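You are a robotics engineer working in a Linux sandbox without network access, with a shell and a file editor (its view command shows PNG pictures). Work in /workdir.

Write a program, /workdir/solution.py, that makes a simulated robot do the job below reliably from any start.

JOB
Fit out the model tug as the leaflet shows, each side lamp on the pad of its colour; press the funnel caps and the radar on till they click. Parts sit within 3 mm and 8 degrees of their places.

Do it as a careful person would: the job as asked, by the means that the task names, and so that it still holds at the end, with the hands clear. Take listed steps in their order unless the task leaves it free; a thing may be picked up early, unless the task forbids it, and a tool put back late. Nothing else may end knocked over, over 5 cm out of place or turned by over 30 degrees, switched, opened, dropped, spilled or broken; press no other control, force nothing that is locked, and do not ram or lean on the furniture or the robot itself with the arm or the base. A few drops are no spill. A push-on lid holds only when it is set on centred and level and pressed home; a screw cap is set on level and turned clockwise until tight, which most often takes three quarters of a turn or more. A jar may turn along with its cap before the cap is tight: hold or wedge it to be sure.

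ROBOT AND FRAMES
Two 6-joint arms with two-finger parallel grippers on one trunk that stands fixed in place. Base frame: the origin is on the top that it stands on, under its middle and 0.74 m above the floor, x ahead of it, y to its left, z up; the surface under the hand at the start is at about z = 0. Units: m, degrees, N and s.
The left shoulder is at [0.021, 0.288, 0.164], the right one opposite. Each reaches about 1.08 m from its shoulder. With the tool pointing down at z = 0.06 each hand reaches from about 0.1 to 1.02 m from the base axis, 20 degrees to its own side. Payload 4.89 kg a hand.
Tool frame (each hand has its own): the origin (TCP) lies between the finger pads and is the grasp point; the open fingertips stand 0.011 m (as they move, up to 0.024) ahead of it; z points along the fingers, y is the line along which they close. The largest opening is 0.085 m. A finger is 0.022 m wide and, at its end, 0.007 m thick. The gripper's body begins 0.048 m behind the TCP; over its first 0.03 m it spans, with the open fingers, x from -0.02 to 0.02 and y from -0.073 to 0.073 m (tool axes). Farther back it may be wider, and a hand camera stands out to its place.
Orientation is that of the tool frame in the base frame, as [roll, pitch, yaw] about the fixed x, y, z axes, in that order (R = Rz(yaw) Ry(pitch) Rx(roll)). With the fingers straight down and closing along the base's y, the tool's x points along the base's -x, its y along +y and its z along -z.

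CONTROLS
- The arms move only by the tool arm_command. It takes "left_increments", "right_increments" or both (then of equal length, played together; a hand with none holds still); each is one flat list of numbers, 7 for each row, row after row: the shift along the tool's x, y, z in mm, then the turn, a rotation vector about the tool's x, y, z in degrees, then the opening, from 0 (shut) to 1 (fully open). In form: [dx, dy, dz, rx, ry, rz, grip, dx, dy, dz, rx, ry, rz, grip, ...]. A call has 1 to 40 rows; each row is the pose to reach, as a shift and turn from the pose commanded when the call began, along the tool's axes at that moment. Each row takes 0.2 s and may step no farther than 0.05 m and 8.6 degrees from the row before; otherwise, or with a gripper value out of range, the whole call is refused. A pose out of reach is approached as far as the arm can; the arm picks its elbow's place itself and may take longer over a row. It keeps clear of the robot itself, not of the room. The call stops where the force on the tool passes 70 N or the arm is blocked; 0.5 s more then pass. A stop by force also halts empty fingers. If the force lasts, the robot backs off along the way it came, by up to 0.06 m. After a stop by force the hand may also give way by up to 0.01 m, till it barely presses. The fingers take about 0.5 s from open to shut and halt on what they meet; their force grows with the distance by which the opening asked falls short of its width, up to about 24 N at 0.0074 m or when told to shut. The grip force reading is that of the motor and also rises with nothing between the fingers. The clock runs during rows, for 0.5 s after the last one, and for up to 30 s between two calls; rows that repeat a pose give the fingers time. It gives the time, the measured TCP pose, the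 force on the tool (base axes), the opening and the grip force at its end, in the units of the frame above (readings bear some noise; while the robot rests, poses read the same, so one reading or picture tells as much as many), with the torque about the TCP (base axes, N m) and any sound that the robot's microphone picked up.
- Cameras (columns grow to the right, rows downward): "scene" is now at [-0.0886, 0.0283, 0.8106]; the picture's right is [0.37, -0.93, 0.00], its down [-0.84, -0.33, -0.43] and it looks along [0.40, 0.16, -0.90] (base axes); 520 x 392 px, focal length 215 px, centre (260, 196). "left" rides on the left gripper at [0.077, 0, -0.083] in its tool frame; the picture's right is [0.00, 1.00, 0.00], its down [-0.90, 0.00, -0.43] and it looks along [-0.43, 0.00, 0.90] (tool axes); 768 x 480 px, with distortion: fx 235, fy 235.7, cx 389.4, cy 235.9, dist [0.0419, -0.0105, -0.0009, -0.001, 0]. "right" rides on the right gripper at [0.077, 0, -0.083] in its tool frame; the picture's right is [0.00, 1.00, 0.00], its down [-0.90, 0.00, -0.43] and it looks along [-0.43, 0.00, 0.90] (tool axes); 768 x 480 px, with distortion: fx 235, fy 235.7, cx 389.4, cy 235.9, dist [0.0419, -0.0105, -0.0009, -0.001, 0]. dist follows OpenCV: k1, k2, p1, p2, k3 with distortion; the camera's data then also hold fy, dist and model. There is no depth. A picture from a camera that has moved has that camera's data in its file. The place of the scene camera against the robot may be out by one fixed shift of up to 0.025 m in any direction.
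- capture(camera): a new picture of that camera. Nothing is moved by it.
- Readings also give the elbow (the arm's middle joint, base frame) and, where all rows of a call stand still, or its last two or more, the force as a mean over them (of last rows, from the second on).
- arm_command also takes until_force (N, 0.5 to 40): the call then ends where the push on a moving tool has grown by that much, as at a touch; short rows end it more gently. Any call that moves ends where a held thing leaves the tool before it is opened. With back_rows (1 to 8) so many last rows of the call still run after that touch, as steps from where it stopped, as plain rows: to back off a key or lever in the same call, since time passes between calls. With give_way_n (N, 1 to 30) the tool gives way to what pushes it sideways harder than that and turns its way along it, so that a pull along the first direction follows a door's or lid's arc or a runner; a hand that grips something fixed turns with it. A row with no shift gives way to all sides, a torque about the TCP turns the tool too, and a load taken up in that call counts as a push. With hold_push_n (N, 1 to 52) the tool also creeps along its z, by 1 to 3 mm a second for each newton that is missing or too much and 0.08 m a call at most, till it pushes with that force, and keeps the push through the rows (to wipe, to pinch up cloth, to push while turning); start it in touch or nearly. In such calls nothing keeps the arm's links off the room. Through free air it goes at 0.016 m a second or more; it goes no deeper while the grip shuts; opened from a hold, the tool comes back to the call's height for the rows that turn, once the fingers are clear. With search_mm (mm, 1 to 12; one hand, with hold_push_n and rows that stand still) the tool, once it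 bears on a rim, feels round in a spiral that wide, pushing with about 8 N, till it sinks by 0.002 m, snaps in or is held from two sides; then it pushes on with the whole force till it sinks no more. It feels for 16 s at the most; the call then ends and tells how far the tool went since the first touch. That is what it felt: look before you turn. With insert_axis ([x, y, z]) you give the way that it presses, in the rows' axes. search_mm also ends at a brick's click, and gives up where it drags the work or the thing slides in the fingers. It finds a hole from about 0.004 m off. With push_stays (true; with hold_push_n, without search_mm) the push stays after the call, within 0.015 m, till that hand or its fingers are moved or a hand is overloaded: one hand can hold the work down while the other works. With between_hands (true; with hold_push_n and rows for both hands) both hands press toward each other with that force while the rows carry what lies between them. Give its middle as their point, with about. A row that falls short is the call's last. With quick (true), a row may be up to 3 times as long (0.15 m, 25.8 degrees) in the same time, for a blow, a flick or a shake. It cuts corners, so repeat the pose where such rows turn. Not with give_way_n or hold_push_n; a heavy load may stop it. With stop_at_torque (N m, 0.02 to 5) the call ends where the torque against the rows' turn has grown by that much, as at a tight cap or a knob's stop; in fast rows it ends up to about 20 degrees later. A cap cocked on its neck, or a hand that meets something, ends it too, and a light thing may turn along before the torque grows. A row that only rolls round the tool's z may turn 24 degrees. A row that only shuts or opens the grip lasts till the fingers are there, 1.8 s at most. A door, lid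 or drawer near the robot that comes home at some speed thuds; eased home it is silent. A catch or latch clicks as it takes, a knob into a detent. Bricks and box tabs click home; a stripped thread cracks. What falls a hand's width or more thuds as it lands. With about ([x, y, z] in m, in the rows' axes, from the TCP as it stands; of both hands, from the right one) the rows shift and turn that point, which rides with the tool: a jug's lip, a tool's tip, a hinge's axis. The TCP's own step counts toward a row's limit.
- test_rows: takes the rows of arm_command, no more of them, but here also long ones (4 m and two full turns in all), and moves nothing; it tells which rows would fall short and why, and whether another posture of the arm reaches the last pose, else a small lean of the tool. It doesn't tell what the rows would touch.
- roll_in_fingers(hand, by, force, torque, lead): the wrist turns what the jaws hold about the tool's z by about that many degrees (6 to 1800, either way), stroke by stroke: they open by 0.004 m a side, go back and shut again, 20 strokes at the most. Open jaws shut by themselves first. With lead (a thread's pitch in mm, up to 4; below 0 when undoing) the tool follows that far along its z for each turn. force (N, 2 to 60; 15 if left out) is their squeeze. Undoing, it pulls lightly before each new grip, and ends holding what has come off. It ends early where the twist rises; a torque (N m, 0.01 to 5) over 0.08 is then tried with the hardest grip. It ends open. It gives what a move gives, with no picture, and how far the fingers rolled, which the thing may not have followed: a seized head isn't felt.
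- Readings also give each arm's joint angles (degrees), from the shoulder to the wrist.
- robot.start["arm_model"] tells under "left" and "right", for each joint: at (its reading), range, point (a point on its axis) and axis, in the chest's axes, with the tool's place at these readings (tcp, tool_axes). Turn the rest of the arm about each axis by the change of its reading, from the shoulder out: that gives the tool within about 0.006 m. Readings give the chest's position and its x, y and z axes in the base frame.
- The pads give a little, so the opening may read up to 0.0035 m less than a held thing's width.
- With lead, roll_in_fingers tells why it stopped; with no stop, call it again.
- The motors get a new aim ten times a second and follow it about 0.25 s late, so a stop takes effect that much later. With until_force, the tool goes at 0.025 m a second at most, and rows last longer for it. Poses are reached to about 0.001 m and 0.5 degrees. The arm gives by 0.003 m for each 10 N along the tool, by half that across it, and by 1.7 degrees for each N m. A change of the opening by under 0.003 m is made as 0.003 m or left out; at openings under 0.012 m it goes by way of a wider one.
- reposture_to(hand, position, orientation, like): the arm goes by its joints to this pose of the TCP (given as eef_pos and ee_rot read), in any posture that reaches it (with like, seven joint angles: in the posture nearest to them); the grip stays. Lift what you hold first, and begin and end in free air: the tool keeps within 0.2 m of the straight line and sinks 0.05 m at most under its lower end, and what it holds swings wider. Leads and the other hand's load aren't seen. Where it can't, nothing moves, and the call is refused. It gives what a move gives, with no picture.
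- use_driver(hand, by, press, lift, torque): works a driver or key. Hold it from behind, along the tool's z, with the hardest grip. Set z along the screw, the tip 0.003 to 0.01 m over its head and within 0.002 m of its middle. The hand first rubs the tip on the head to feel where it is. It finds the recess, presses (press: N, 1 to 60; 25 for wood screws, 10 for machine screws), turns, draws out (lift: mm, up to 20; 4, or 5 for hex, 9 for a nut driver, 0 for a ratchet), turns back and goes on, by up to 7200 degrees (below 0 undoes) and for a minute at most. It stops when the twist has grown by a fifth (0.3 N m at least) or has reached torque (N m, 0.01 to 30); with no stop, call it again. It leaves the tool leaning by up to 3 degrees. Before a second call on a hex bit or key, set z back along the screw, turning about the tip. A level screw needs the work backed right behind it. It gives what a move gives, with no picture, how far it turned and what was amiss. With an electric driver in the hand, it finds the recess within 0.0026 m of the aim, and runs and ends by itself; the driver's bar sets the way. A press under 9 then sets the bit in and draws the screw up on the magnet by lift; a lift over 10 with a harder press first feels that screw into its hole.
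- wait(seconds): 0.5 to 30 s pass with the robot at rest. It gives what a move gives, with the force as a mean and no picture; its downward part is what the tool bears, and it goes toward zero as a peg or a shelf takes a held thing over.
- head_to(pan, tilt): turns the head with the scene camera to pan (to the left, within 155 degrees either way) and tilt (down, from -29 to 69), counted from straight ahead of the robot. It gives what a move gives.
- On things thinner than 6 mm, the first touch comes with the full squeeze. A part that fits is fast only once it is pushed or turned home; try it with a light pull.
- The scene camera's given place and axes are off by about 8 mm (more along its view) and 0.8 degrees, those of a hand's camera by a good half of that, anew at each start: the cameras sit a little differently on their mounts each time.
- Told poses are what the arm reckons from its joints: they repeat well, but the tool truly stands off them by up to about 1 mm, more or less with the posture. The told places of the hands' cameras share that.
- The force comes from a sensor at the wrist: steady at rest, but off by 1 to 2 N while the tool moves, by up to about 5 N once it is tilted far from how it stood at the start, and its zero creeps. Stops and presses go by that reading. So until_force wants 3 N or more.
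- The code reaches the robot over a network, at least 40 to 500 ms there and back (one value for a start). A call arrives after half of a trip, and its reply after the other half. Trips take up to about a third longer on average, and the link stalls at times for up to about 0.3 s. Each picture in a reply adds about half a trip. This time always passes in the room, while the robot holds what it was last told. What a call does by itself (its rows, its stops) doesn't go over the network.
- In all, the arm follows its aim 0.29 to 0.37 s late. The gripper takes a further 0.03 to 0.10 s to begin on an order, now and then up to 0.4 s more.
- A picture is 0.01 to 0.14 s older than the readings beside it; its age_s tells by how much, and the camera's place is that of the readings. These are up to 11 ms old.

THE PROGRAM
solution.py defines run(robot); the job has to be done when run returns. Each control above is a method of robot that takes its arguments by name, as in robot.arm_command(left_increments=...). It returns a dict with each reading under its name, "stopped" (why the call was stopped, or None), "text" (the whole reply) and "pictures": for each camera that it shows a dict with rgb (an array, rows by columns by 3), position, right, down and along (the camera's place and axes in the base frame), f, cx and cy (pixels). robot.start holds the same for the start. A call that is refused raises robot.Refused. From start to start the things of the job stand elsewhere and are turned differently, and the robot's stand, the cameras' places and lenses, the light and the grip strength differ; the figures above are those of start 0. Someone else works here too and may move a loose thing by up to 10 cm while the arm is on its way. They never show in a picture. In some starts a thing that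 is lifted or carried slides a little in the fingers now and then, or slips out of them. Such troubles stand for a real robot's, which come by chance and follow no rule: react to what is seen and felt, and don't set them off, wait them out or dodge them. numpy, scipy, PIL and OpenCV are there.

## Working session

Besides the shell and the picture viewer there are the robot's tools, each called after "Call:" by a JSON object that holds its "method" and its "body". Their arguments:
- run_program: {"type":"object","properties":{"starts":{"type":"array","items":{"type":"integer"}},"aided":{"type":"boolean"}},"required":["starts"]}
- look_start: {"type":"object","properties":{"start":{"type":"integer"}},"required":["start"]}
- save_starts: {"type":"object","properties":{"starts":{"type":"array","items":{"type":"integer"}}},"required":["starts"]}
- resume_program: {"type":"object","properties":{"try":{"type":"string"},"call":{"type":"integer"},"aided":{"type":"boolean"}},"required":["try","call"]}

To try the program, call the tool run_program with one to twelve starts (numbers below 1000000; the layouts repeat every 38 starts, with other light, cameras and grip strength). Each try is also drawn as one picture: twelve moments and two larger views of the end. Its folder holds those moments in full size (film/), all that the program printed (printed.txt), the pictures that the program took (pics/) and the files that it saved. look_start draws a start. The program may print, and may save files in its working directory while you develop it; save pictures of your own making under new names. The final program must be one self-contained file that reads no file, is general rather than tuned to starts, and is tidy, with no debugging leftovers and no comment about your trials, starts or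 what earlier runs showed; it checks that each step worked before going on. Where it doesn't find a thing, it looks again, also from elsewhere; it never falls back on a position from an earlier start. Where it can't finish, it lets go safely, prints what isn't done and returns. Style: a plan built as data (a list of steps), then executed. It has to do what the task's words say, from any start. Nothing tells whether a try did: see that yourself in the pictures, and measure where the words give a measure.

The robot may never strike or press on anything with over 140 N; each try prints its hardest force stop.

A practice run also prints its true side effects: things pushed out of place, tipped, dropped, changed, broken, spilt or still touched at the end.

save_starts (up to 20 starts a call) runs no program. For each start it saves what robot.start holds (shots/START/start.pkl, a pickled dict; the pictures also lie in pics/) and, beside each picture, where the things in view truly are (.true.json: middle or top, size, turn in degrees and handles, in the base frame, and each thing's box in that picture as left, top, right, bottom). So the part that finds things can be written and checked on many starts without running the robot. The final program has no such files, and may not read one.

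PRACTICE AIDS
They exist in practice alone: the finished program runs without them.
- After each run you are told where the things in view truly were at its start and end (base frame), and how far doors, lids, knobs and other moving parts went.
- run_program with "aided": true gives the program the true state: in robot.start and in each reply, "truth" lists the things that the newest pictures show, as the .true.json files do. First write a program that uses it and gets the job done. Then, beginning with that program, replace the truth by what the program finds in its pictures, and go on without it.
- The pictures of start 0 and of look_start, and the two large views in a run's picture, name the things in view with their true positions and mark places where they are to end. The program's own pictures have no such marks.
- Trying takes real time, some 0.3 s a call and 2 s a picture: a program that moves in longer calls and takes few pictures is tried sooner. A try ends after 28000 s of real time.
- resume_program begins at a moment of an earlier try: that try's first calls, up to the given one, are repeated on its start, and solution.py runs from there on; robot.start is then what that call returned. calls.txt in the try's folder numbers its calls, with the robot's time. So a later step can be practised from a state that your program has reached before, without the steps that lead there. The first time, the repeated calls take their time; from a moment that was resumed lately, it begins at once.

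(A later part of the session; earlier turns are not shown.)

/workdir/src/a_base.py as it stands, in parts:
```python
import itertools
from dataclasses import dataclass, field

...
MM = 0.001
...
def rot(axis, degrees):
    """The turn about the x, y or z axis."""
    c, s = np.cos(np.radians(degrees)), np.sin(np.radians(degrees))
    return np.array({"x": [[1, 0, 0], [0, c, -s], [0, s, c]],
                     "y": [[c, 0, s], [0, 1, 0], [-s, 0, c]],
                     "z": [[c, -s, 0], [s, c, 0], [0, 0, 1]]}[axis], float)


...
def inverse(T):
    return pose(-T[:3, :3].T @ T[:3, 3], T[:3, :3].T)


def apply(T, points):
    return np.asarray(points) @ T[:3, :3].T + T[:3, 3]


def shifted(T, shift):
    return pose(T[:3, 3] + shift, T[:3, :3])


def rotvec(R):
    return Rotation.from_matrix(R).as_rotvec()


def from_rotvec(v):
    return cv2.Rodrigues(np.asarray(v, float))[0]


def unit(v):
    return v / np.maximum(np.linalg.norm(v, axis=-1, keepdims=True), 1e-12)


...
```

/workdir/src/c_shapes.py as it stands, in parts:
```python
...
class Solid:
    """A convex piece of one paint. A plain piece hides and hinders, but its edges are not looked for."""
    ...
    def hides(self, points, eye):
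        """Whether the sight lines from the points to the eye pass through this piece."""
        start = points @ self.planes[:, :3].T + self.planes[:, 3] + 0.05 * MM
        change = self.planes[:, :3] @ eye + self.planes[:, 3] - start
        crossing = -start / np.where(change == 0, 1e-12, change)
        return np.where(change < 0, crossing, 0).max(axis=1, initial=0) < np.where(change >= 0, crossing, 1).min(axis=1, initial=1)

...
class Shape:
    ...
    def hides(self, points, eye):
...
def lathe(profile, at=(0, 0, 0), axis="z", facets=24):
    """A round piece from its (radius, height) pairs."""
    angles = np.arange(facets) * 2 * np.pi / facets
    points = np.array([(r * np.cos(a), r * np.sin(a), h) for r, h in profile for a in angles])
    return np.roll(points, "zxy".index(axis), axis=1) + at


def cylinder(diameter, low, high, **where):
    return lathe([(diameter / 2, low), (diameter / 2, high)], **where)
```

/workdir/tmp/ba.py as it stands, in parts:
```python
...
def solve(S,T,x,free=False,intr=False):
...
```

```bash
cd /workdir; cat > tmp/t.py <<'E'
import pickle,cv2,numpy as np,glob,sys
from scipy.spatial.transform import Rotation as Ro
np.set_printoptions(precision=2,suppress=True,linewidth=200)
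R0=np.array([[0,-0.9026,-0.4305],[1,0,0],[0,-0.4305,0.9026]])
def show(tag,p,tcp,R):
    d=np.array(p['position'])-tcp
    print(tag,tcp,R.T@d*1000,'world off',d*1000-R@[76.7,0,-82.9],Ro.from_matrix(np.c_[p['right'],p['down'],p['along']]@(R@R0).T).as_rotvec(degrees=True))
for n in (42,):
    for p in pickle.load(open(f'data/s{n}.pkl','rb')): show(p['hand']+' '+p['tag'][:5],p,p['tcp'],p['R'])
for s in range(8):
    st=pickle.load(open(f'shots/{s}/start.pkl','rb'))
    for h in ('left','right'):
        show(f'{s} {h}',st['pictures'][h],np.array(st[h+'_eef_pos']),Ro.from_euler('xyz',st[h+'_ee_rot'],degrees=True).as_matrix())
E
python tmp/t.py
```

```text
left over [0.17 0.15 0.69] [ 75.5   1.2 -82.7] world off [ 1.2  1.2 -0.2] [-0.01  0.08  0.05]
right over [ 0.17 -0.15  0.69] [ 75.46   0.4  -81.33] world off [ 1.24  0.4  -1.57] [ 0.02  0.11 -0.01]
left cal [0.23 0.1  0.17] [ 75.46   1.2  -82.97] world off [ 1.24  1.2  -0.14] [-0.    0.02  0.06]
left cal [0.36 0.13 0.17] [ 75.91   0.96 -82.75] world off [ 0.8   0.95 -0.08] [0.04 0.01 0.08]
left cal [0.46 0.1  0.16] [ 75.79   0.98 -83.12] world off [ 0.93  0.98 -0.03] [0.03 0.06 0.05]
left cal [0.47 0.33 0.17] [ 75.85   0.85 -83.3 ] world off [0.9  0.85 0.25] [0.06 0.01 0.08]
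left cal [0.33 0.36 0.15] [ 75.56   1.35 -83.48] world off [1.28 1.35 0.05] [0.   0.07 0.07]
left cal [0.36 0.33 0.15] [ 75.36  -0.55 -82.96] world off [ 0.98  1.06 -0.18] [0.07 0.02 0.02]
left cal [0.34 0.24 0.16] [ 77.75   1.34 -82.64] world off [ 1.14  1.3  -0.07] [0.03 0.09 0.02]
left cal [0.3  0.02 0.16] [ 78.02   1.4  -82.73] world off [1.4  1.33 0.05] [-0.02  0.07  0.02]
left cal [0.26 0.23 0.16] [ 75.46  -0.56 -82.98] world off [ 0.95  0.98 -0.03] [-0.    0.1   0.05]
left close [0.35 0.19 0.11] [ 78.39   0.87 -83.  ] world off [1.19 1.48 0.1 ] [ 0.07 -0.03 -0.01]
left close [0.35 0.19 0.11] [ 75.97   1.64 -82.86] world off [ 1.05  1.46 -0.03] [-0.03  0.04  0.04]
left close [0.4  0.1  0.11] [ 76.21   1.04 -82.7 ] world off [ 0.69  0.91 -0.2 ] [0.08 0.05 0.01]
left close [0.4  0.1  0.11] [ 75.69  -1.13 -82.9 ] world off [1.32 0.75 0.  ] [ 0.02  0.06 -0.03]
right cal [ 0.23 -0.1   0.17] [ 75.73   0.51 -81.08] world off [ 0.64  0.5  -1.96] [0.06 0.01 0.03]
right cal [ 0.36 -0.13  0.17] [ 75.82   0.67 -81.37] world off [ 1.    0.68 -1.45] [0.03 0.07 0.01]
right cal [ 0.46 -0.1   0.16] [ 75.91   0.09 -81.63] world off [ 0.43  0.1  -1.43] [0.05 0.04 0.03]
right cal [ 0.47 -0.33  0.17] [ 75.51   0.36 -81.53] world off [ 0.94  0.35 -1.56] [0.01 0.09 0.06]
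right cal [ 0.34 -0.36  0.15] [ 76.1    0.22 -81.49] world off [-0.05  0.23 -1.53] [ 0.03  0.06 -0.03]
right cal [ 0.36 -0.33  0.15] [ 76.56   0.66 -81.23] world off [ 0.56  0.37 -1.67] [0.   0.02 0.02]
right cal [ 0.34 -0.24  0.17] [ 75.65  -0.38 -81.39] world off [ 0.52  0.68 -1.67] [0.03 0.04 0.01]
right cal [ 0.3  -0.02  0.16] [ 75.82  -0.14 -81.38] world off [ 0.14  0.61 -1.65] [0.07 0.01 0.05]
right cal [ 0.26 -0.23  0.16] [ 76.31   0.47 -81.24] world off [ 0.51 -0.07 -1.69] [0.04 0.07 0.01]
right close [ 0.41 -0.12  0.11] [ 76.26   0.32 -81.37] world off [ 0.53  0.13 -1.53] [0.07 0.03 0.06]
right close [ 0.41 -0.12  0.11] [ 75.75  -0.32 -81.2 ] world off [ 0.65  0.77 -1.7 ] [0.01 0.01 0.01]
right close [0.4  0.1  0.11] [ 75.74   0.47 -80.87] world off [ 0.99  0.4  -2.03] [0.06 0.02 0.09]
right close [0.4  0.1  0.11] [ 75.35  -0.19 -81.5 ] world off [ 0.28  1.33 -1.4 ] [-0.03  0.04 -0.01]
right close [ 0.22 -0.22  0.11] [ 75.52   0.39 -81.46] world off [ 1.24  0.13 -1.43] [0.02 0.1  0.03]
right close [ 0.22 -0.22  0.11] [ 75.68  -0.21 -81.3 ] world off [ 0.43  0.95 -1.6 ] [0.02 0.08 0.02]
0 left [0.54 0.14 0.35] [ 77.94   0.64 -83.06] world off [-1.24  0.63  0.17] [-0.01  0.09 -0.06]
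0 right [ 0.48 -0.37  0.37] [ 77.    0.2 -82.9] world off [-0.3  0.2 -0. ] [-0.03  0.11 -0.02]
1 left [ 0.47 -0.05  0.28] [ 77.8   0.  -83.1] world off [-1.1  0.   0.2] [-0.11 -0.03 -0.01]
1 right [ 0.39 -0.46  0.3 ] [ 77.21  -0.13 -83.07] world off [-0.51 -0.13  0.17] [-0.14  0.02 -0.11]
2 left [ 0.47 -0.05  0.29] [ 78.    0.5 -82.8] world off [-1.3  0.5 -0.1] [-0.05  0.06  0.05]
2 right [ 0.4  -0.57  0.32] [ 77.4    0.29 -82.8 ] world off [-0.7   0.29 -0.1 ] [-0.09  0.05  0.03]
3 left [0.47 0.05 0.39] [ 75.8   -0.44 -82.8 ] world off [ 0.9  -0.44 -0.1 ] [0.06 0.   0.06]
3 right [ 0.51 -0.54  0.38] [ 76.74  -0.07 -82.87] world off [-0.04 -0.07 -0.03] [-0.01 -0.03  0.04]
4 left [0.56 0.04 0.36] [ 75.7  -0.1 -82.9] world off [ 1.  -0.1  0. ] [0.   0.11 0.05]
4 right [ 0.44 -0.42  0.38] [ 76.7    0.09 -82.9 ] world off [0.   0.09 0.  ] [ 0.08  0.08 -0.02]
5 left [0.39 0.01 0.37] [ 76.7    1.06 -82.7 ] world off [ 0.    1.06 -0.2 ] [-0.04 -0.07  0.04]
5 right [ 0.51 -0.51  0.35] [ 76.3   0.1 -82.9] world off [0.4 0.1 0. ] [-0.02  0.01  0.07]
6 left [0.62 0.2  0.3 ] [ 77.8  -1.  -82.7] world off [-1.1 -1.  -0.2] [-0.01  0.05 -0.03]
6 right [ 0.63 -0.34  0.32] [ 77.3   -0.21 -82.7 ] world off [-0.6  -0.21 -0.2 ] [-0.01  0.01 -0.05]
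7 left [ 0.56 -0.01  0.35] [ 77.4   0.6 -82.3] world off [-0.7  0.6 -0.6] [ 0.06  0.01 -0.01]
7 right [ 0.4  -0.45  0.33] [ 77.3    0.05 -82.8 ] world off [-0.6   0.04 -0.1 ] [ 0.06 -0.05  0.01]
```

```bash
cd /workdir
sed -i 's/^from dataclasses import dataclass, field/from dataclasses import dataclass, field\nfrom functools import cached_property, lru_cache/' src/a_base.py
cat > src/c_paints.py <<'E'


# ---------------------------------------------------------------- colours

PAINTS = {k: 0 for k in "mat table deck rim peg black red yellow brass white cream orange green blue slate rope rubber".split()}
PAINT_INDEX = {name: i for i, name in enumerate(PAINTS)}
E
cat > src/d_parts.py <<'E'


# ---------------------------------------------------------------- the kit

def pegs(places, height=9):
    return [Solid("peg", lathe([(3, 0), (3, height - 1.3), (1.9, height)], at=place, facets=16)) for place in places]


def fingertip_z(opening):
    """How far the fingertips stand ahead of the TCP."""
    return np.sqrt(0.05715 ** 2 - (opening / 2 - 0.0049) ** 2) - 0.032


def pads_shape(opening, tipz=0, L=37.5, w=11, t1=1.5, t2=7, r=4):
    y, tip = opening / 2 / MM, fingertip_z(opening) / MM + tipz
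    outline = [(s * x, z) for s in (-1, 1) for x, z in [(w, tip - L), (w, tip - r), (w - .3 * r, tip - .3 * r), (w - r, tip)]]
    return Shape([Solid(paint, [(x, side * (y + t), z) for x, z in outline for t in span])
                  for side in (-1, 1) for paint, span in (("rubber", (0, t1)), ("slate", (t1, t2)))], 1)
E
cat > src/e_vision.py <<'E'


# ---------------------------------------------------------------- pictures

@dataclass(eq=False)
class Body:
    """A shape at a pose: in the base frame, or in the tool frame while it rides with a hand."""
    name: str
    shape: Shape
    pose: np.ndarray
    rides: bool = False

    @property
    def centre(self):
        return apply(self.pose, self.shape.centre)


class Camera:
    def __init__(self, picture, tool):
        self.focus, self.middle = np.array([picture["f"], picture["fy"]]), np.array([picture["cx"], picture["cy"]])
        self.dist, self.size = picture["dist"], np.array(picture["rgb"].shape[1::-1])
        self.mount = inverse(tool) @ pose(picture["position"], np.c_[picture["right"], picture["down"], picture["along"]])

    def project(self, points):
        depth = np.maximum(points[..., 2], 0.001)
        x, y = points[..., 0] / depth, points[..., 1] / depth
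        k1, k2, p1, p2, k3 = (float(k) for k in self.dist)
        r = np.minimum(x * x + y * y, 4)
        gain = 1 + r * (k1 + r * (k2 + r * k3))
        return np.stack([x * gain + 2 * p1 * x * y + p2 * (r + 2 * x * x),
                         y * gain + 2 * p2 * x * y + p1 * (r + 2 * y * y)], -1) * self.focus + self.middle

    def frames(self, pixels, margin=4):
        return np.all((pixels > margin) & (pixels < self.size - 1 - margin), axis=-1)


class View:
    """A picture of a hand's camera, with the pose of that hand and the bodies that rode with it."""

    def __init__(self, rgb, camera, tool, riders):
        self.rgb, self.camera, self.tool, self.riders = rgb, camera, tool, riders

    @property
    def pose(self):
        return self.tool @ self.camera.mount

    def seen(self, body):
        """The body's pose in the camera's frame."""
        return inverse(self.camera.mount if body.rides else self.pose) @ body.pose

    def hidden(self, points, bodies):
        """Which of these points of the camera's frame lie behind one of the bodies."""
        hidden, sight = np.zeros(len(points), bool), unit(points)
        for body in [*self.riders, *bodies]:
            T = self.seen(body)
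            centre = apply(T, body.shape.centre)
            near = np.flatnonzero(~hidden & (centre @ centre - (sight @ centre) ** 2 < body.shape.radius ** 2))
            if len(near):
                back = inverse(T)
                hidden[near] = body.shape.hides(apply(back, points[near]), back[:3, 3])
        return hidden

    def outline(self, body, bodies):
        """The body's edge samples in sight: points, pixels, outward directions, lengths in pixels, paints, and which are creases."""
        T, edges = self.seen(body), body.shape.edges
        sight = inverse(T)[:3, 3] - edges[:, :3]
        a, b = edges[:, 6:9], edges[:, 9:12]
        sees_a, sees_b = np.einsum("ij,ij->i", sight, a) > 0, np.einsum("ij,ij->i", sight, b) > 0
        crease = sees_a & sees_b & (np.einsum("ij,ij->i", a, b) < 0.8)
        rows = np.flatnonzero((sees_a != sees_b) | crease)
        points = apply(T, edges[rows, :3])
        framed = self.camera.frames(self.camera.project(points)) & (points[:, 2] > 0.02)
        rows = rows[framed][~self.hidden(points[framed], [body, *(other for other in bodies if other is not body)])]
        edges = edges[rows]
        pixels, ahead, outside = (self.camera.project(apply(T, edges[:, :3] + 0.1 * MM * step))
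                                  for step in (0, edges[:, 3:6], edges[:, 6:9] + edges[:, 9:12]))
        along = (ahead - pixels) / (0.1 * MM)
        across = unit(along[:, ::-1] * [1, -1])
        across *= np.where(np.einsum("ij,ij->i", across, outside - pixels) < 0, -1, 1)[:, None]
        return edges[:, :3], pixels, across, np.linalg.norm(along, axis=1) * edges[:, 12], edges[:, 13].astype(int), crease[rows]

    def find_edges(self, body, bodies, reach):
        """For the body's edge samples, the likeliest step in colour within reach pixels: points, pixels, directions, weights."""
        points, pixels, across, lengths, paints, crease = self.outline(body, bodies)
        if len(points) == 0:
            return points, pixels, across, lengths
        steps = np.arange(-np.ceil(2 * reach) - 4, np.ceil(2 * reach) + 5) / 2
        where = (pixels[:, None] + steps[:, None] * across[:, None]).astype(np.float32)
        colours = cv2.remap(self.smooth, where, None, cv2.INTER_CUBIC, borderMode=cv2.BORDER_REPLICATE)
        contrast = np.linalg.norm(colours[:, 2:] - colours[:, :-2], axis=2)
        before, peak, after = contrast[:, 2:-4], contrast[:, 3:-3], contrast[:, 4:-2]
        strength = peak ** 2 / (peak ** 2 + 0.5 ** 2) * (peak >= before) * (peak >= after)
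        merit = strength * peak ** 0.5 * np.exp(-1.5 * (steps[4:-4] / reach) ** 2)
        best = np.arange(len(points)), merit.argmax(axis=1)
        offset = steps[4:-4][best[1]] + 0.25 * (before - after)[best] / np.minimum((before - 2 * peak + after)[best], -1e-6) * (merit[best] > 0)
        return points, pixels + offset[:, None] * across, across, strength[best] * np.minimum(lengths, 3)

    @cached_property
    def smooth(self):
        return cv2.GaussianBlur(np.sqrt(self.rgb + np.float32(10)), (0, 0), 0.6)


# ---------------------------------------------------------------- fitting shapes to edges

class Unknown:
    """A rigid move of some bodies, or of a camera on its mount, about a frame; slack is its spread in mm and degrees."""

    def __init__(self, movers, frame, slack):
        self.movers, self.frame, self.start = movers, frame, frame
        self.slack = np.r_[np.array(slack[:3]) * MM, np.radians(slack[3:])]

    @property
    def moved(self):
        change = inverse(self.start) @ self.frame
        return np.r_[change[:3, 3], rotvec(change[:3, :3])]

    def move(self, step):
        frame = self.frame @ pose(step[:3], from_rotvec(step[3:]))
        change, self.frame = frame @ inverse(self.frame), frame
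        for mover in self.movers:
            if isinstance(mover, Camera):
                mover.mount = change @ mover.mount
            else:
                mover.pose = change @ mover.pose

    def influence(self, view, body, points, gradients):
        """How the six parts of the move change residuals with these gradients at these points of the camera's frame."""
        if view.camera in self.movers:
            frame, sign = inverse(view.camera.mount) @ self.frame, -1
        elif body in self.movers:
            frame, sign = inverse(view.camera.mount if body.rides else view.pose) @ self.frame, 1
        else:
            return np.zeros((len(points), 6))
        gradients = sign * gradients @ frame[:3, :3]
        return np.c_[gradients, np.cross(apply(inverse(frame), points), gradients)]


def fit(unknowns, sightings, bodies, reaches=(4, 2.5, 1.5), weigh=None):
    """Makes the unknown moves that lay the edges of each (view, body) on its picture's. Returns the share of edges found."""
    slack = np.concatenate([unknown.slack for unknown in unknowns])
    for reach in reaches:
        matches = [(view, body, *view.find_edges(body, bodies, reach)) for view, body in sightings]
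        for tolerance in reach * np.array([0.6, 0.4, 0.3]):
            H = np.diag(1 / slack ** 2)
            g = np.concatenate([unknown.moved for unknown in unknowns]) / slack ** 2
            found = 0
            for view, body, local, pixels, across, weights in matches:
                points = apply(view.seen(body), local)
                errors = np.einsum("ij,ij->i", view.camera.project(points) - pixels, across)
                gradients = across * view.camera.focus / points[:, 2:]
                gradients = np.c_[gradients, -np.einsum("ij,ij->i", gradients, points[:, :2]) / points[:, 2]]
                J = np.hstack([unknown.influence(view, body, points, gradients) for unknown in unknowns])
                weights = weights / (1 + (errors / tolerance) ** 2) ** 2
                found += weights.sum()
                if weigh:
                    weights = weights * weigh(body, local)
                H, g = H + J.T @ (J * weights[:, None]), g + J.T @ (errors * weights)
            for unknown, step in zip(unknowns, np.linalg.solve(H, -g).reshape(-1, 6)):
                unknown.move(step)
    return found
E
cat > tmp/lib.py <<'E'
import glob,pickle,time,sys,os
SRC=['a_base','b_kin','c_paints','c_shapes','d_parts','e_vision']+sorted(os.path.basename(f)[:-3] for f in glob.glob('/workdir/src/[f-z]_*.py'))
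for _f in SRC: exec(compile(open(f'/workdir/src/{_f}.py').read(),f'/workdir/src/{_f}.py','exec'))
np.set_printoptions(precision=2,suppress=True,linewidth=200)
STARTS=[39,42,44,45,48,51,53,55,60,61,64,66,68,69,70,75]
MOUNT0=pose([.0767,0,-.0829],Rotation.from_matrix([[0,-0.9026,-0.4305],[1,0,0],[0,-0.4305,0.9026]]).as_matrix())
def mount_err(c):
    d=inverse(MOUNT0)@c.mount; return np.r_[d[:3,3]*1000,np.degrees(rotvec(d[:3,:3]))]
def draw(view,bodies,others=(),scale=3,box=None,reach=None,gamma=.75):
    O=[(b,view.outline(b,list(bodies)+list(others))) for b in bodies]
    if box is None:
        uv=np.vstack([view.camera.project(apply(view.seen(b),b.shape.corners)) for b in bodies]); c=(uv.min(0)+uv.max(0))/2; r=(uv.max(0)-uv.min(0)).max()/2+5
        box=(c[0]-r,c[1]-r,c[0]+r,c[1]+r)
    if scale>30: scale=scale/(box[2]-box[0])
    size=(round((box[2]-box[0])*scale),round((box[3]-box[1])*scale))
    im=cv2.warpAffine((255*(view.rgb/255.)**gamma).astype('u1'),np.array([[scale,0,-box[0]*scale],[0,scale,-box[1]*scale]]),size,flags=cv2.INTER_CUBIC)
    for b,o in O:
        for p in (o[1]-box[:2])*scale: cv2.circle(im,tuple(int(v) for v in (p*16).round()),10,(255,0,255),-1,cv2.LINE_AA,4)
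        if reach:
            m=view.find_edges(b,list(bodies)+list(others),reach)
            for p,w in zip((m[1]-box[:2])*scale,m[3]):
                if w>.2: cv2.circle(im,tuple(int(v) for v in (p*16).round()),8,(0,255,255),-1,cv2.LINE_AA,4)
    return im
def sheet(ims,cols,fn):
    h=max(i.shape[0] for i in ims); w=max(i.shape[1] for i in ims)
    S=np.zeros((h*-(-len(ims)//cols),w*cols,3),'u1')
    for k,i in enumerate(ims): S[k//cols*h:k//cols*h+i.shape[0],k%cols*w:k%cols*w+i.shape[1]]=i
    cv2.imwrite(fn,S[...,::-1])
def rays(cam,uv):
    K=np.array([[cam.focus[0],0,cam.middle[0]],[0,cam.focus[1],cam.middle[1]],[0,0,1]])
    n=cv2.undistortPointsIter(np.array(uv,float).reshape(-1,1,2),K,np.array(cam.dist),None,None,(3,30,1e-9)).reshape(-1,2)
    return np.c_[n,np.ones(len(n))]
E
cat > tmp/pads.py <<'E'
exec(open('tmp/lib.py').read())
ims=[]
for n in STARTS:
    A=pickle.load(open(f'data/s{n}.pkl','rb'))
    for h in ('left','right'):
        S=[p for p in A if p['hand']==h and p['tag']=='cal']
        cam=Camera(S[0],np.eye(4)); cam.mount=MOUNT0.copy()
        m=np.mean([p['rgb'] for p in S],0).astype('f4'); g=m.mean(2)
        bg=np.median(g[:240]); fg=np.median(g[440:,100:200])
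        lab,k=ndimage.label(cv2.GaussianBlur(g,(0,0),1)<(0.6*fg+0.4*bg))
        mask=np.isin(lab,lab[-1][lab[-1]>0]); tips=[]
        for a,b in ((150,384),(384,620)):
            r=np.flatnonzero(mask[:,a:b].any(1))[0]; tips.append((a+np.flatnonzero(mask[r+1,a:b]).mean(),r))
        w=S[0]['width']; P=np.array([[.009,s*(w/2+.001),fingertip_z(w)] for s in (-1,1)])
        x=least_squares(lambda x:(cam.project(apply(inverse(MOUNT0),P-x))-tips).ravel(),np.zeros(3)).x
        cam.mount=shifted(MOUNT0,x)
        v=View(m,cam,np.eye(4),[]); b=Body('pads',pads_shape(w),np.eye(4),True)
        e0=mount_err(cam)
        fit([Unknown([cam],cam.mount,(5,5,5,.4,.4,.4))],[(v,b)],[],(5,3,2,1.5))
        print(n,h,e0[:3],mount_err(cam))
        if len(ims)<4: c=cam.project(apply(inverse(cam.mount),P[0])); ims.append(draw(v,[b],box=(c[0]-80,c[1]-10,c[0]+20,c[1]+130),scale=4,gamma=.6))
sheet(ims,4,'tmp/a.png')
E
python tmp/pads.py
```

```text
39 left [-0.7  -2.31 17.32] [-0.99 -2.88 16.55 -0.13  0.16  0.02]
39 right [-3.45  2.69  3.39] [-3.12  2.2   2.55  0.02 -0.09  0.23]
42 left [ 6.13 -1.53 -2.92] [ 5.61 -1.77 -4.04  0.1   0.1  -0.29]
42 right [-0.36 -0.97 -9.4 ] [  0.24  -1.6  -11.42  -0.43  -0.15   0.46]
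44 left [ 0.96 -1.05  0.6 ] [-0.51 -1.59 -0.14 -0.18  0.44 -0.45]
44 right [-0.52  0.82 12.4 ] [-0.91  0.29 11.74 -0.1   0.24  0.28]
45 left [ 0.02 -1.15  5.06] [-1.11 -1.71  4.08 -0.27  0.42  0.13]
45 right [-2.86 -0.05  3.65] [-2.68 -1.19  2.92 -0.39 -0.06  0.23]
48 left [-1.73  1.99 -5.83] [-2.57  1.12 -6.9  -0.27  0.26  0.12]
48 right [ 1.62 -0.7   3.58] [ 1.71 -1.41  2.2  -0.11  0.02  0.2 ]
51 left [ 2.13 -6.86  6.58] [ 0.97 -7.1   5.59  0.05  0.29 -0.53]
51 right [-2.13  1.71 -7.57] [-2.79  2.06 -9.75 -0.02  0.27  0.07]
53 left [ 0.27  3.2  -4.3 ] [ 0.47  2.22 -5.6  -0.42 -0.06 -0.07]
53 right [1.87 0.34 8.99] [ 1.47 -0.08  7.88 -0.1   0.11 -0.15]
55 left [ 0.25 -1.28  3.  ] [ 0.14 -1.29  1.8   0.08 -0.04 -0.34]
55 right [ 0.64 -4.96 -4.24] [ 1.1  -5.04 -5.4   0.01 -0.13 -0.07]
60 left [-2.34 -2.    6.29] [-1.85 -2.42  5.47 -0.07 -0.03  0.37]
60 right [-0.35 -3.19 -2.72] [-0.43 -3.96 -3.19 -0.24  0.09  0.01]
61 left [-0.8  -6.62  2.21] [-1.34 -6.5   1.1   0.07  0.13 -0.21]
61 right [ 4.11 -1.89 -1.14] [ 3.93 -2.08 -2.42  0.02  0.13  0.1 ]
64 left [ 1.98 -0.6   8.87] [ 1.03 -0.95  7.83 -0.03  0.33 -0.05]
64 right [ 2.17  0.41 -0.29] [ 0.92 -0.08 -1.5  -0.21  0.38 -0.06]
66 left [-3.5  -3.14 11.86] [-2.79 -2.62 10.93  0.33 -0.31  0.08]
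66 right [2.86 0.06 8.55] [2.69 0.06 7.78 0.24 0.02 0.01]
68 left [-1.42 -0.65  8.63] [-2.18 -0.61  7.56  0.01  0.3  -0.21]
68 right [-2.3  -4.79 -3.21] [-2.1  -4.88 -4.08  0.14 -0.06  0.14]
69 left [ 4.43 -1.63  2.53] [ 3.27 -2.02  1.37  0.08  0.34 -0.38]
69 right [ 0.35 -0.75  4.61] [-0.29 -1.48  3.58 -0.27  0.37 -0.02]
70 left [-1.98  2.98  7.71] [-2.99  2.13  6.8  -0.42  0.33 -0.26]
70 right [ 0.63 -1.1  -2.05] [ 0.71 -0.4  -4.03  0.21  0.02  0.1 ]
75 left [0.83 0.19 2.12] [ 0.49 -0.01  0.7  -0.1   0.09 -0.3 ]
75 right [ 1.13 -0.37  6.41] [ 1.05 -1.48  5.63 -0.54  0.2   0.28]
```

View /workdir/tmp/a.png

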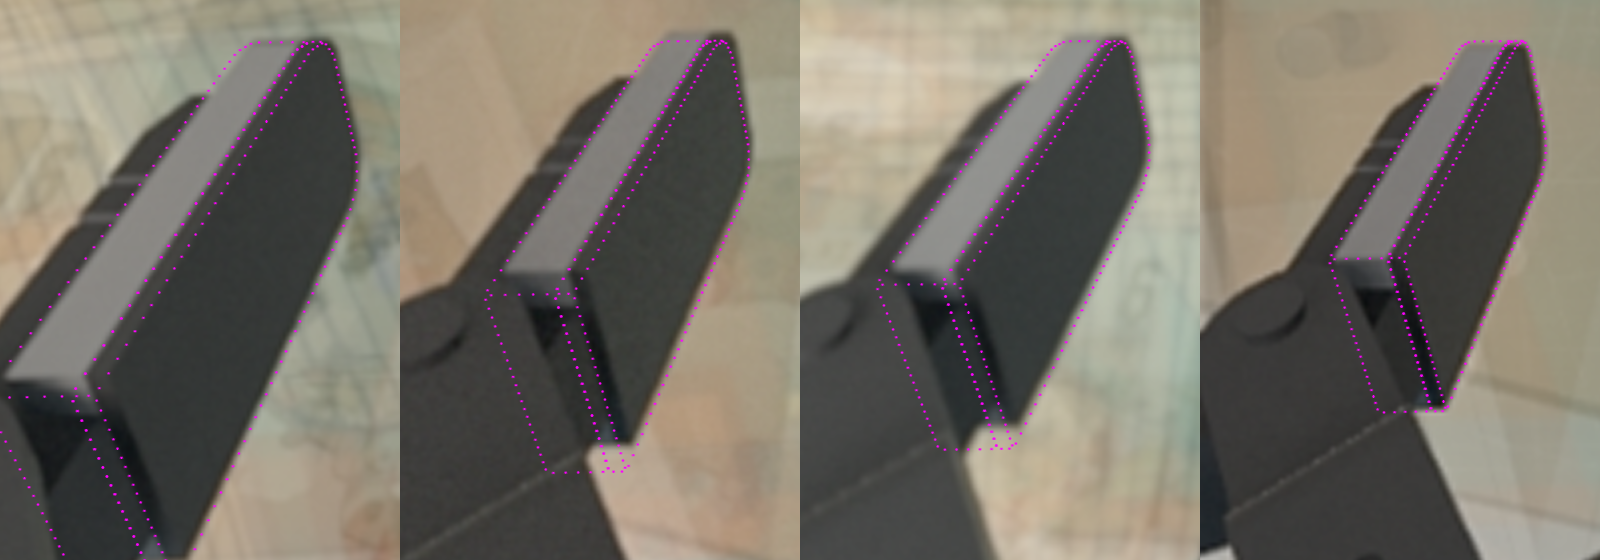

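```bash
cd /workdir; cat >> tmp/lib.py <<'E'
def init_cam(S):
    cam=Camera(S[0],np.eye(4)); cam.mount=MOUNT0.copy()
    m=np.mean([p['rgb'] for p in S],0).astype('f4'); g=m.mean(2)
    bg=np.median(g[:240]); fg=np.median(g[440:,100:200])
    lab,k=ndimage.label(cv2.GaussianBlur(g,(0,0),1)<(0.6*fg+0.4*bg))
    mask=np.isin(lab,lab[-1][lab[-1]>0]); tips=[]
    for a,b in ((150,384),(384,620)):
        r=np.flatnonzero(mask[:,a:b].any(1))[0]; tips.append((a+np.flatnonzero(mask[r+1,a:b]).mean(),r))
    w=S[0]['width']; P=np.array([[.009,s*(w/2+.001),fingertip_z(w)] for s in (-1,1)])
    x=least_squares(lambda x:(cam.project(apply(inverse(MOUNT0),P-x))-tips).ravel(),np.zeros(3)).x
    cam.mount=shifted(MOUNT0,x); return cam,View(m,cam,np.eye(4),[])
def load(n,cal=None):
    A=pickle.load(open(f'/workdir/data/s{n}.pkl','rb')); V={}; M={}
    for h in ('left','right'):
        cam,M[h]=init_cam([p for p in A if p['hand']==h and p['tag']=='cal'])
        if cal: cam.mount=cal[n,h]
        V[h]=[]
        for p in A:
            if p['hand']==h:
                v=View(p['rgb'],cam,pose(p['tcp'],p['R']),[Body('hand',hand_shape(round(p['width'],3)),np.eye(4),True)] if 'hand_shape' in globals() else []); v.tag=p['tag']; v.told=np.array(p['position']); v.width=p['width']; v.side=h; V[h].append(v)
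    return V,M,pickle.load(open(f'/workdir/data/t{n}.pkl','rb'))
def ortho(v,T,xs,ys,z,res=.25):
    X,Y=np.meshgrid(np.arange(*xs,res),np.arange(ys[1],ys[0],-res)); P=np.stack([X,Y,X*0+z],-1)*MM
    uv=v.camera.project(apply(inverse(v.pose)@T,P)).astype('f4')
    return cv2.remap(v.rgb,uv,None,cv2.INTER_CUBIC)
E
cat > tmp/t.py <<'E'
exec(open('tmp/lib.py').read())
ims=[]
for n,h,k in ((42,'left',1),(44,'right',1),(53,'right',8)):
    V,M,TT=load(n); t=[t for t in TT if t['name']=='tug hull'][0]; print(t)
    T=pose([*t['centre'][:2],0],rot('z',t['yaw']))
    im=ortho(V[h][k],T,(-190,190),(-62,62),73)
    ims.append(im)
sheet(ims,1,'tmp/a.png')
A=pickle.load(open('runs/004_start0/shots.pkl','rb')); print([(p.get('hand'),p.get('tag')) for p in A])
sheet([p['rgb'] for p in A][-6:],2,'tmp/b.png')
E
python tmp/t.py
```

```text
{'name': 'tug hull', 'centre': [0.265, 0.055, 0.046], 'size': [0.343, 0.109, 0.075], 'yaw': -90.0, 'tilt': 0, 'foot_top_z': [0.008, 0.083]}
{'name': 'tug hull', 'centre': [0.209, 0.042, 0.044], 'size': [0.343, 0.109, 0.075], 'yaw': 123.0, 'tilt': 3, 'foot_top_z': [0.0, 0.088]}
{'name': 'tug hull', 'centre': [0.199, 0.119, 0.046], 'size': [0.343, 0.109, 0.075], 'yaw': -69.0, 'tilt': 6, 'foot_top_z': [-0.003, 0.094]}
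[('left', 'over'), ('left', 'leaf'), ('left', 'leaf'), ('left', 'leaf'), ('left', 'leaf'), ('left', 'leaf'), ('left', 'leaf'), ('left', 'leaf'), ('left', 'leaf'), ('left', 'hull'), ('left', 'hull'), ('left', 'hull'), ('left', 'hull'), ('left', 'hull'), ('right', 'parts'), ('right', 'parts'), ('right', 'parts')]
```

View /workdir/tmp/a.png

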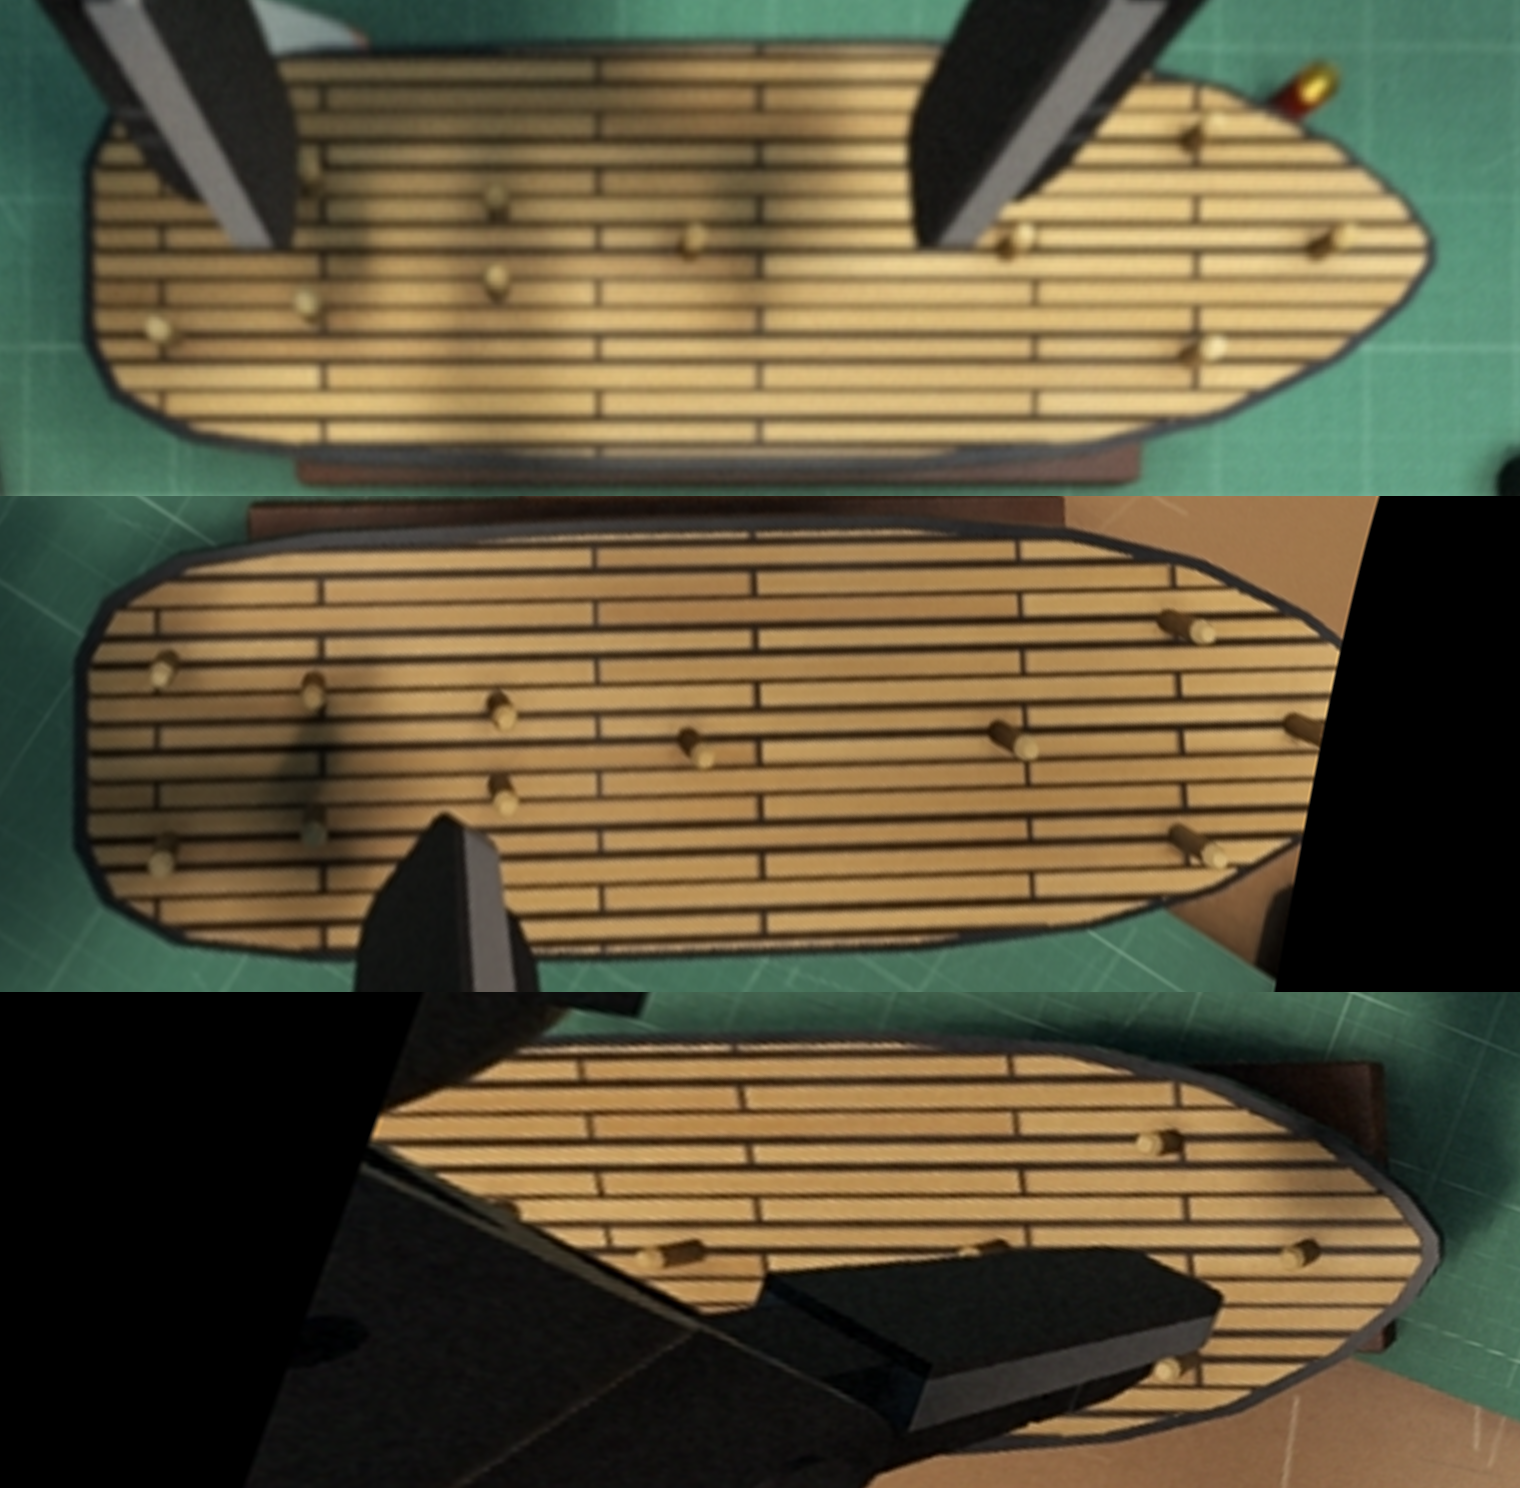

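```bash
cd /workdir; cat > src/d_hand.py <<'E'


# ---------------------------------------------------------------- the hand, in its tool frame

PAD_WIDTH, PAD_LENGTH, WIDEST = 0.022, 0.0375, 0.085


def fingertip_z(opening):
    """How far the fingertips stand ahead of the TCP."""
    return np.sqrt(0.0575 ** 2 - (opening / 2 - 0.0057) ** 2) - 0.033


def link(half_width, *joints):
    """A bar of the finger linkage round its (y, z, radius) joints."""
    return [(x, y + r * np.cos(a), z + r * np.sin(a))
            for x in (-half_width, half_width) for y, z, r in joints for a in np.arange(0.5, 8) * np.pi / 4]


@lru_cache(maxsize=None)
def hand_shape(opening):
    y, tip = opening / 2 / MM, fingertip_z(opening) / MM
    inner, outer = (y + 7.5, tip - 44.5), (y + 25.5, tip - 51)
    crank = np.arctan2(inner[1] + 77.5, inner[0] - 13.2) - 0.99
    knuckle = (30.6 + 31.7 * np.cos(crank), -83.5 + 31.7 * np.sin(crank))
    pad = [(s * x, tip - z) for s in (-1, 1) for x, z in ((11, 37.5), (11, 4), (9.8, 1.2), (7, 0))]
    finger = [("rubber", [(x, y + t, z) for x, z in pad for t in (0, 7.5)]),
              ("rubber", box((-7.5, 7.5), (y + 7, y + 13), (tip - 5, tip - 40)) + link(7.5, (*inner, 6), (*outer, 6.5))),
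              ("rubber", link(19.5, (*inner, 6.5), (13.2, -77.5, 6.5))),
              ("rubber", link(13.5, (*outer, 6), (*knuckle, 6.5))),
              ("rubber", link(13.5, (*knuckle, 6.5), (30.6, -83.5, 8)))]
    solids = [Solid(paint, np.array(corners) * (1, side, 1)) for side in (-1, 1) for paint, corners in finger]
    body = [*box((-17, 17), (-20, 20), (-63, -64)), *box((-30, 30), (-30, 30), (-75, -90)), *cylinder(76, -150, -100, facets=12)]
    return Shape(solids + [Solid("rubber", body)], 3)
E
cat > tmp/t.py <<'E'
exec(open('tmp/lib.py').read())
A=pickle.load(open('runs/006_start33/shots.pkl','rb'))
print(A[6].keys())
print(open('runs/006_start33/solution.py').read()[-2500:])
sheet([A[i]['rgb'] for i in (6,7,8,36,37,38)],2,'tmp/a.png')
E
sed -i "s/'d_parts','e_vision'/'d_hand','d_parts','e_vision'/" tmp/lib.py; python tmp/t.py
```

```text
dict_keys(['position', 'right', 'down', 'along', 'f', 'cx', 'cy', 'fy', 'dist', 'model', 'age_s', 'rgb', 'tag', 'hand', 'truth', 'tcp', 'R', 'width'])
,0.3],DOWN)
    for h,o,sg,names in (('right','left',-1,['bollard','capstan','funnel','funnel cap','searchlight','red side lamp','mast','radar']),('left','right',1,['work boat','towing winch','wheelhouse','wheelhouse roof','deckhouse'])):
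        b.move(h,[0.4,0.3*sg,0.35],DOWN,grip=1); b.move(o,[0.4,-0.3*sg,0.35],DOWN,grip=1)
        # viewer points toward the holder, its camera on top
        Rv=Rz(90*sg)@Ry(-75)@Rz(180)@DOWN
        C=np.array([0.38,0.0,0.33])
        b.move(o,[0.4,-0.2*sg,0.3],Rz(90*sg)@Rz(180)@DOWN)
        b.move(o,C-np.array([0,0.075*sg,0])-Rv@np.array([0.077,0,-0.083]),Rv)
        print('viewer',b.pose(o),b.last[o+'_joint angles'])
        for n in names:
            c=[t for t in T.values() if t['name']==n and (t['tilt']<3 or n=='radar') and np.hypot(t['centre'][0]-.06,t['centre'][1]-.42*sg)>0.225]
            if not c: print('none',n); continue
            t=min(c,key=lambda t:abs(t['centre'][1]+0.2)); p=np.array(t['centre']); top=t['foot_top_z'][1]; foot=t['foot_top_z'][0]
            yaw=0; w=t['size'][1]
            if n in('work boat','towing winch'): yaw=t['yaw']+90; w=t['size'][0]
            if n in('wheelhouse','wheelhouse roof','deckhouse','radar'): yaw=t['yaw']
            yaw=(yaw+90)%180-90
            R=Rz(yaw)@DOWN; p[2]=max(foot+0.028,top-(0.006 if sg<0 and n not in('funnel','mast') else 0.015))
            if n=='radar': p[2]=foot+0.024
            b.move(h,[p[0],0.22*sg,0.2],DOWN)
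            b.move(h,p+[0,0,0.1],R,grip=min(1,(w+0.02)/0.085)); b.move(h,p,R,until_force=8); b.snap(h,'pre '+n)
            r=b.move(h,p,R,grip=0,hold=3); print(n,'width',r[h+'_grip_width'],r[h+'_grip_force'],r[h+'_contact_force'],p)
            b.move(h,p+[0,0,0.1],R); b.snap(h,'held '+n)
            b.move(h,[0.38,0.2*sg,0.33],Rz(-90*sg)@DOWN)
            k=np.array([0,0,t['centre'][2]-p[2]]); k=DOWN.T@k
            off=np.array([0,0.0*sg,0]) if sg<0 else np.array([0,0.03*sg,0])
            for Rh in (Rz(-90*sg)@Ry(-70)@DOWN,Rz(-90*sg)@Ry(10)@DOWN,Rz(-90*sg+45*sg)@Ry(10)@DOWN):
                b.move(h,C+off+[0,0,-0.025]-Rh@k,Rh); b.snap(o,'show '+n)
            b.move(h,[0.38,0.2*sg,0.33],Rz(-90*sg)@DOWN); b.move(h,[p[0],0.22*sg,0.2],DOWN)
            b.move(h,p+[0,0,0.1],R); b.move(h,p+[0,0,0.001],R,until_force=8); b.move(h,grip=min(1,(w+0.02)/0.085),hold=2); b.move(h,p+[0,0,0.1],R)
            b.save()
        b.move(o,[0.4,-0.2*sg,0.3],Rz(90*sg)@Rz(180)@DOWN); b.move(o,[0.4,-0.3*sg,0.35],Rz(90*sg)@Rz(180-10*sg)@DOWN)
    b.save()
```

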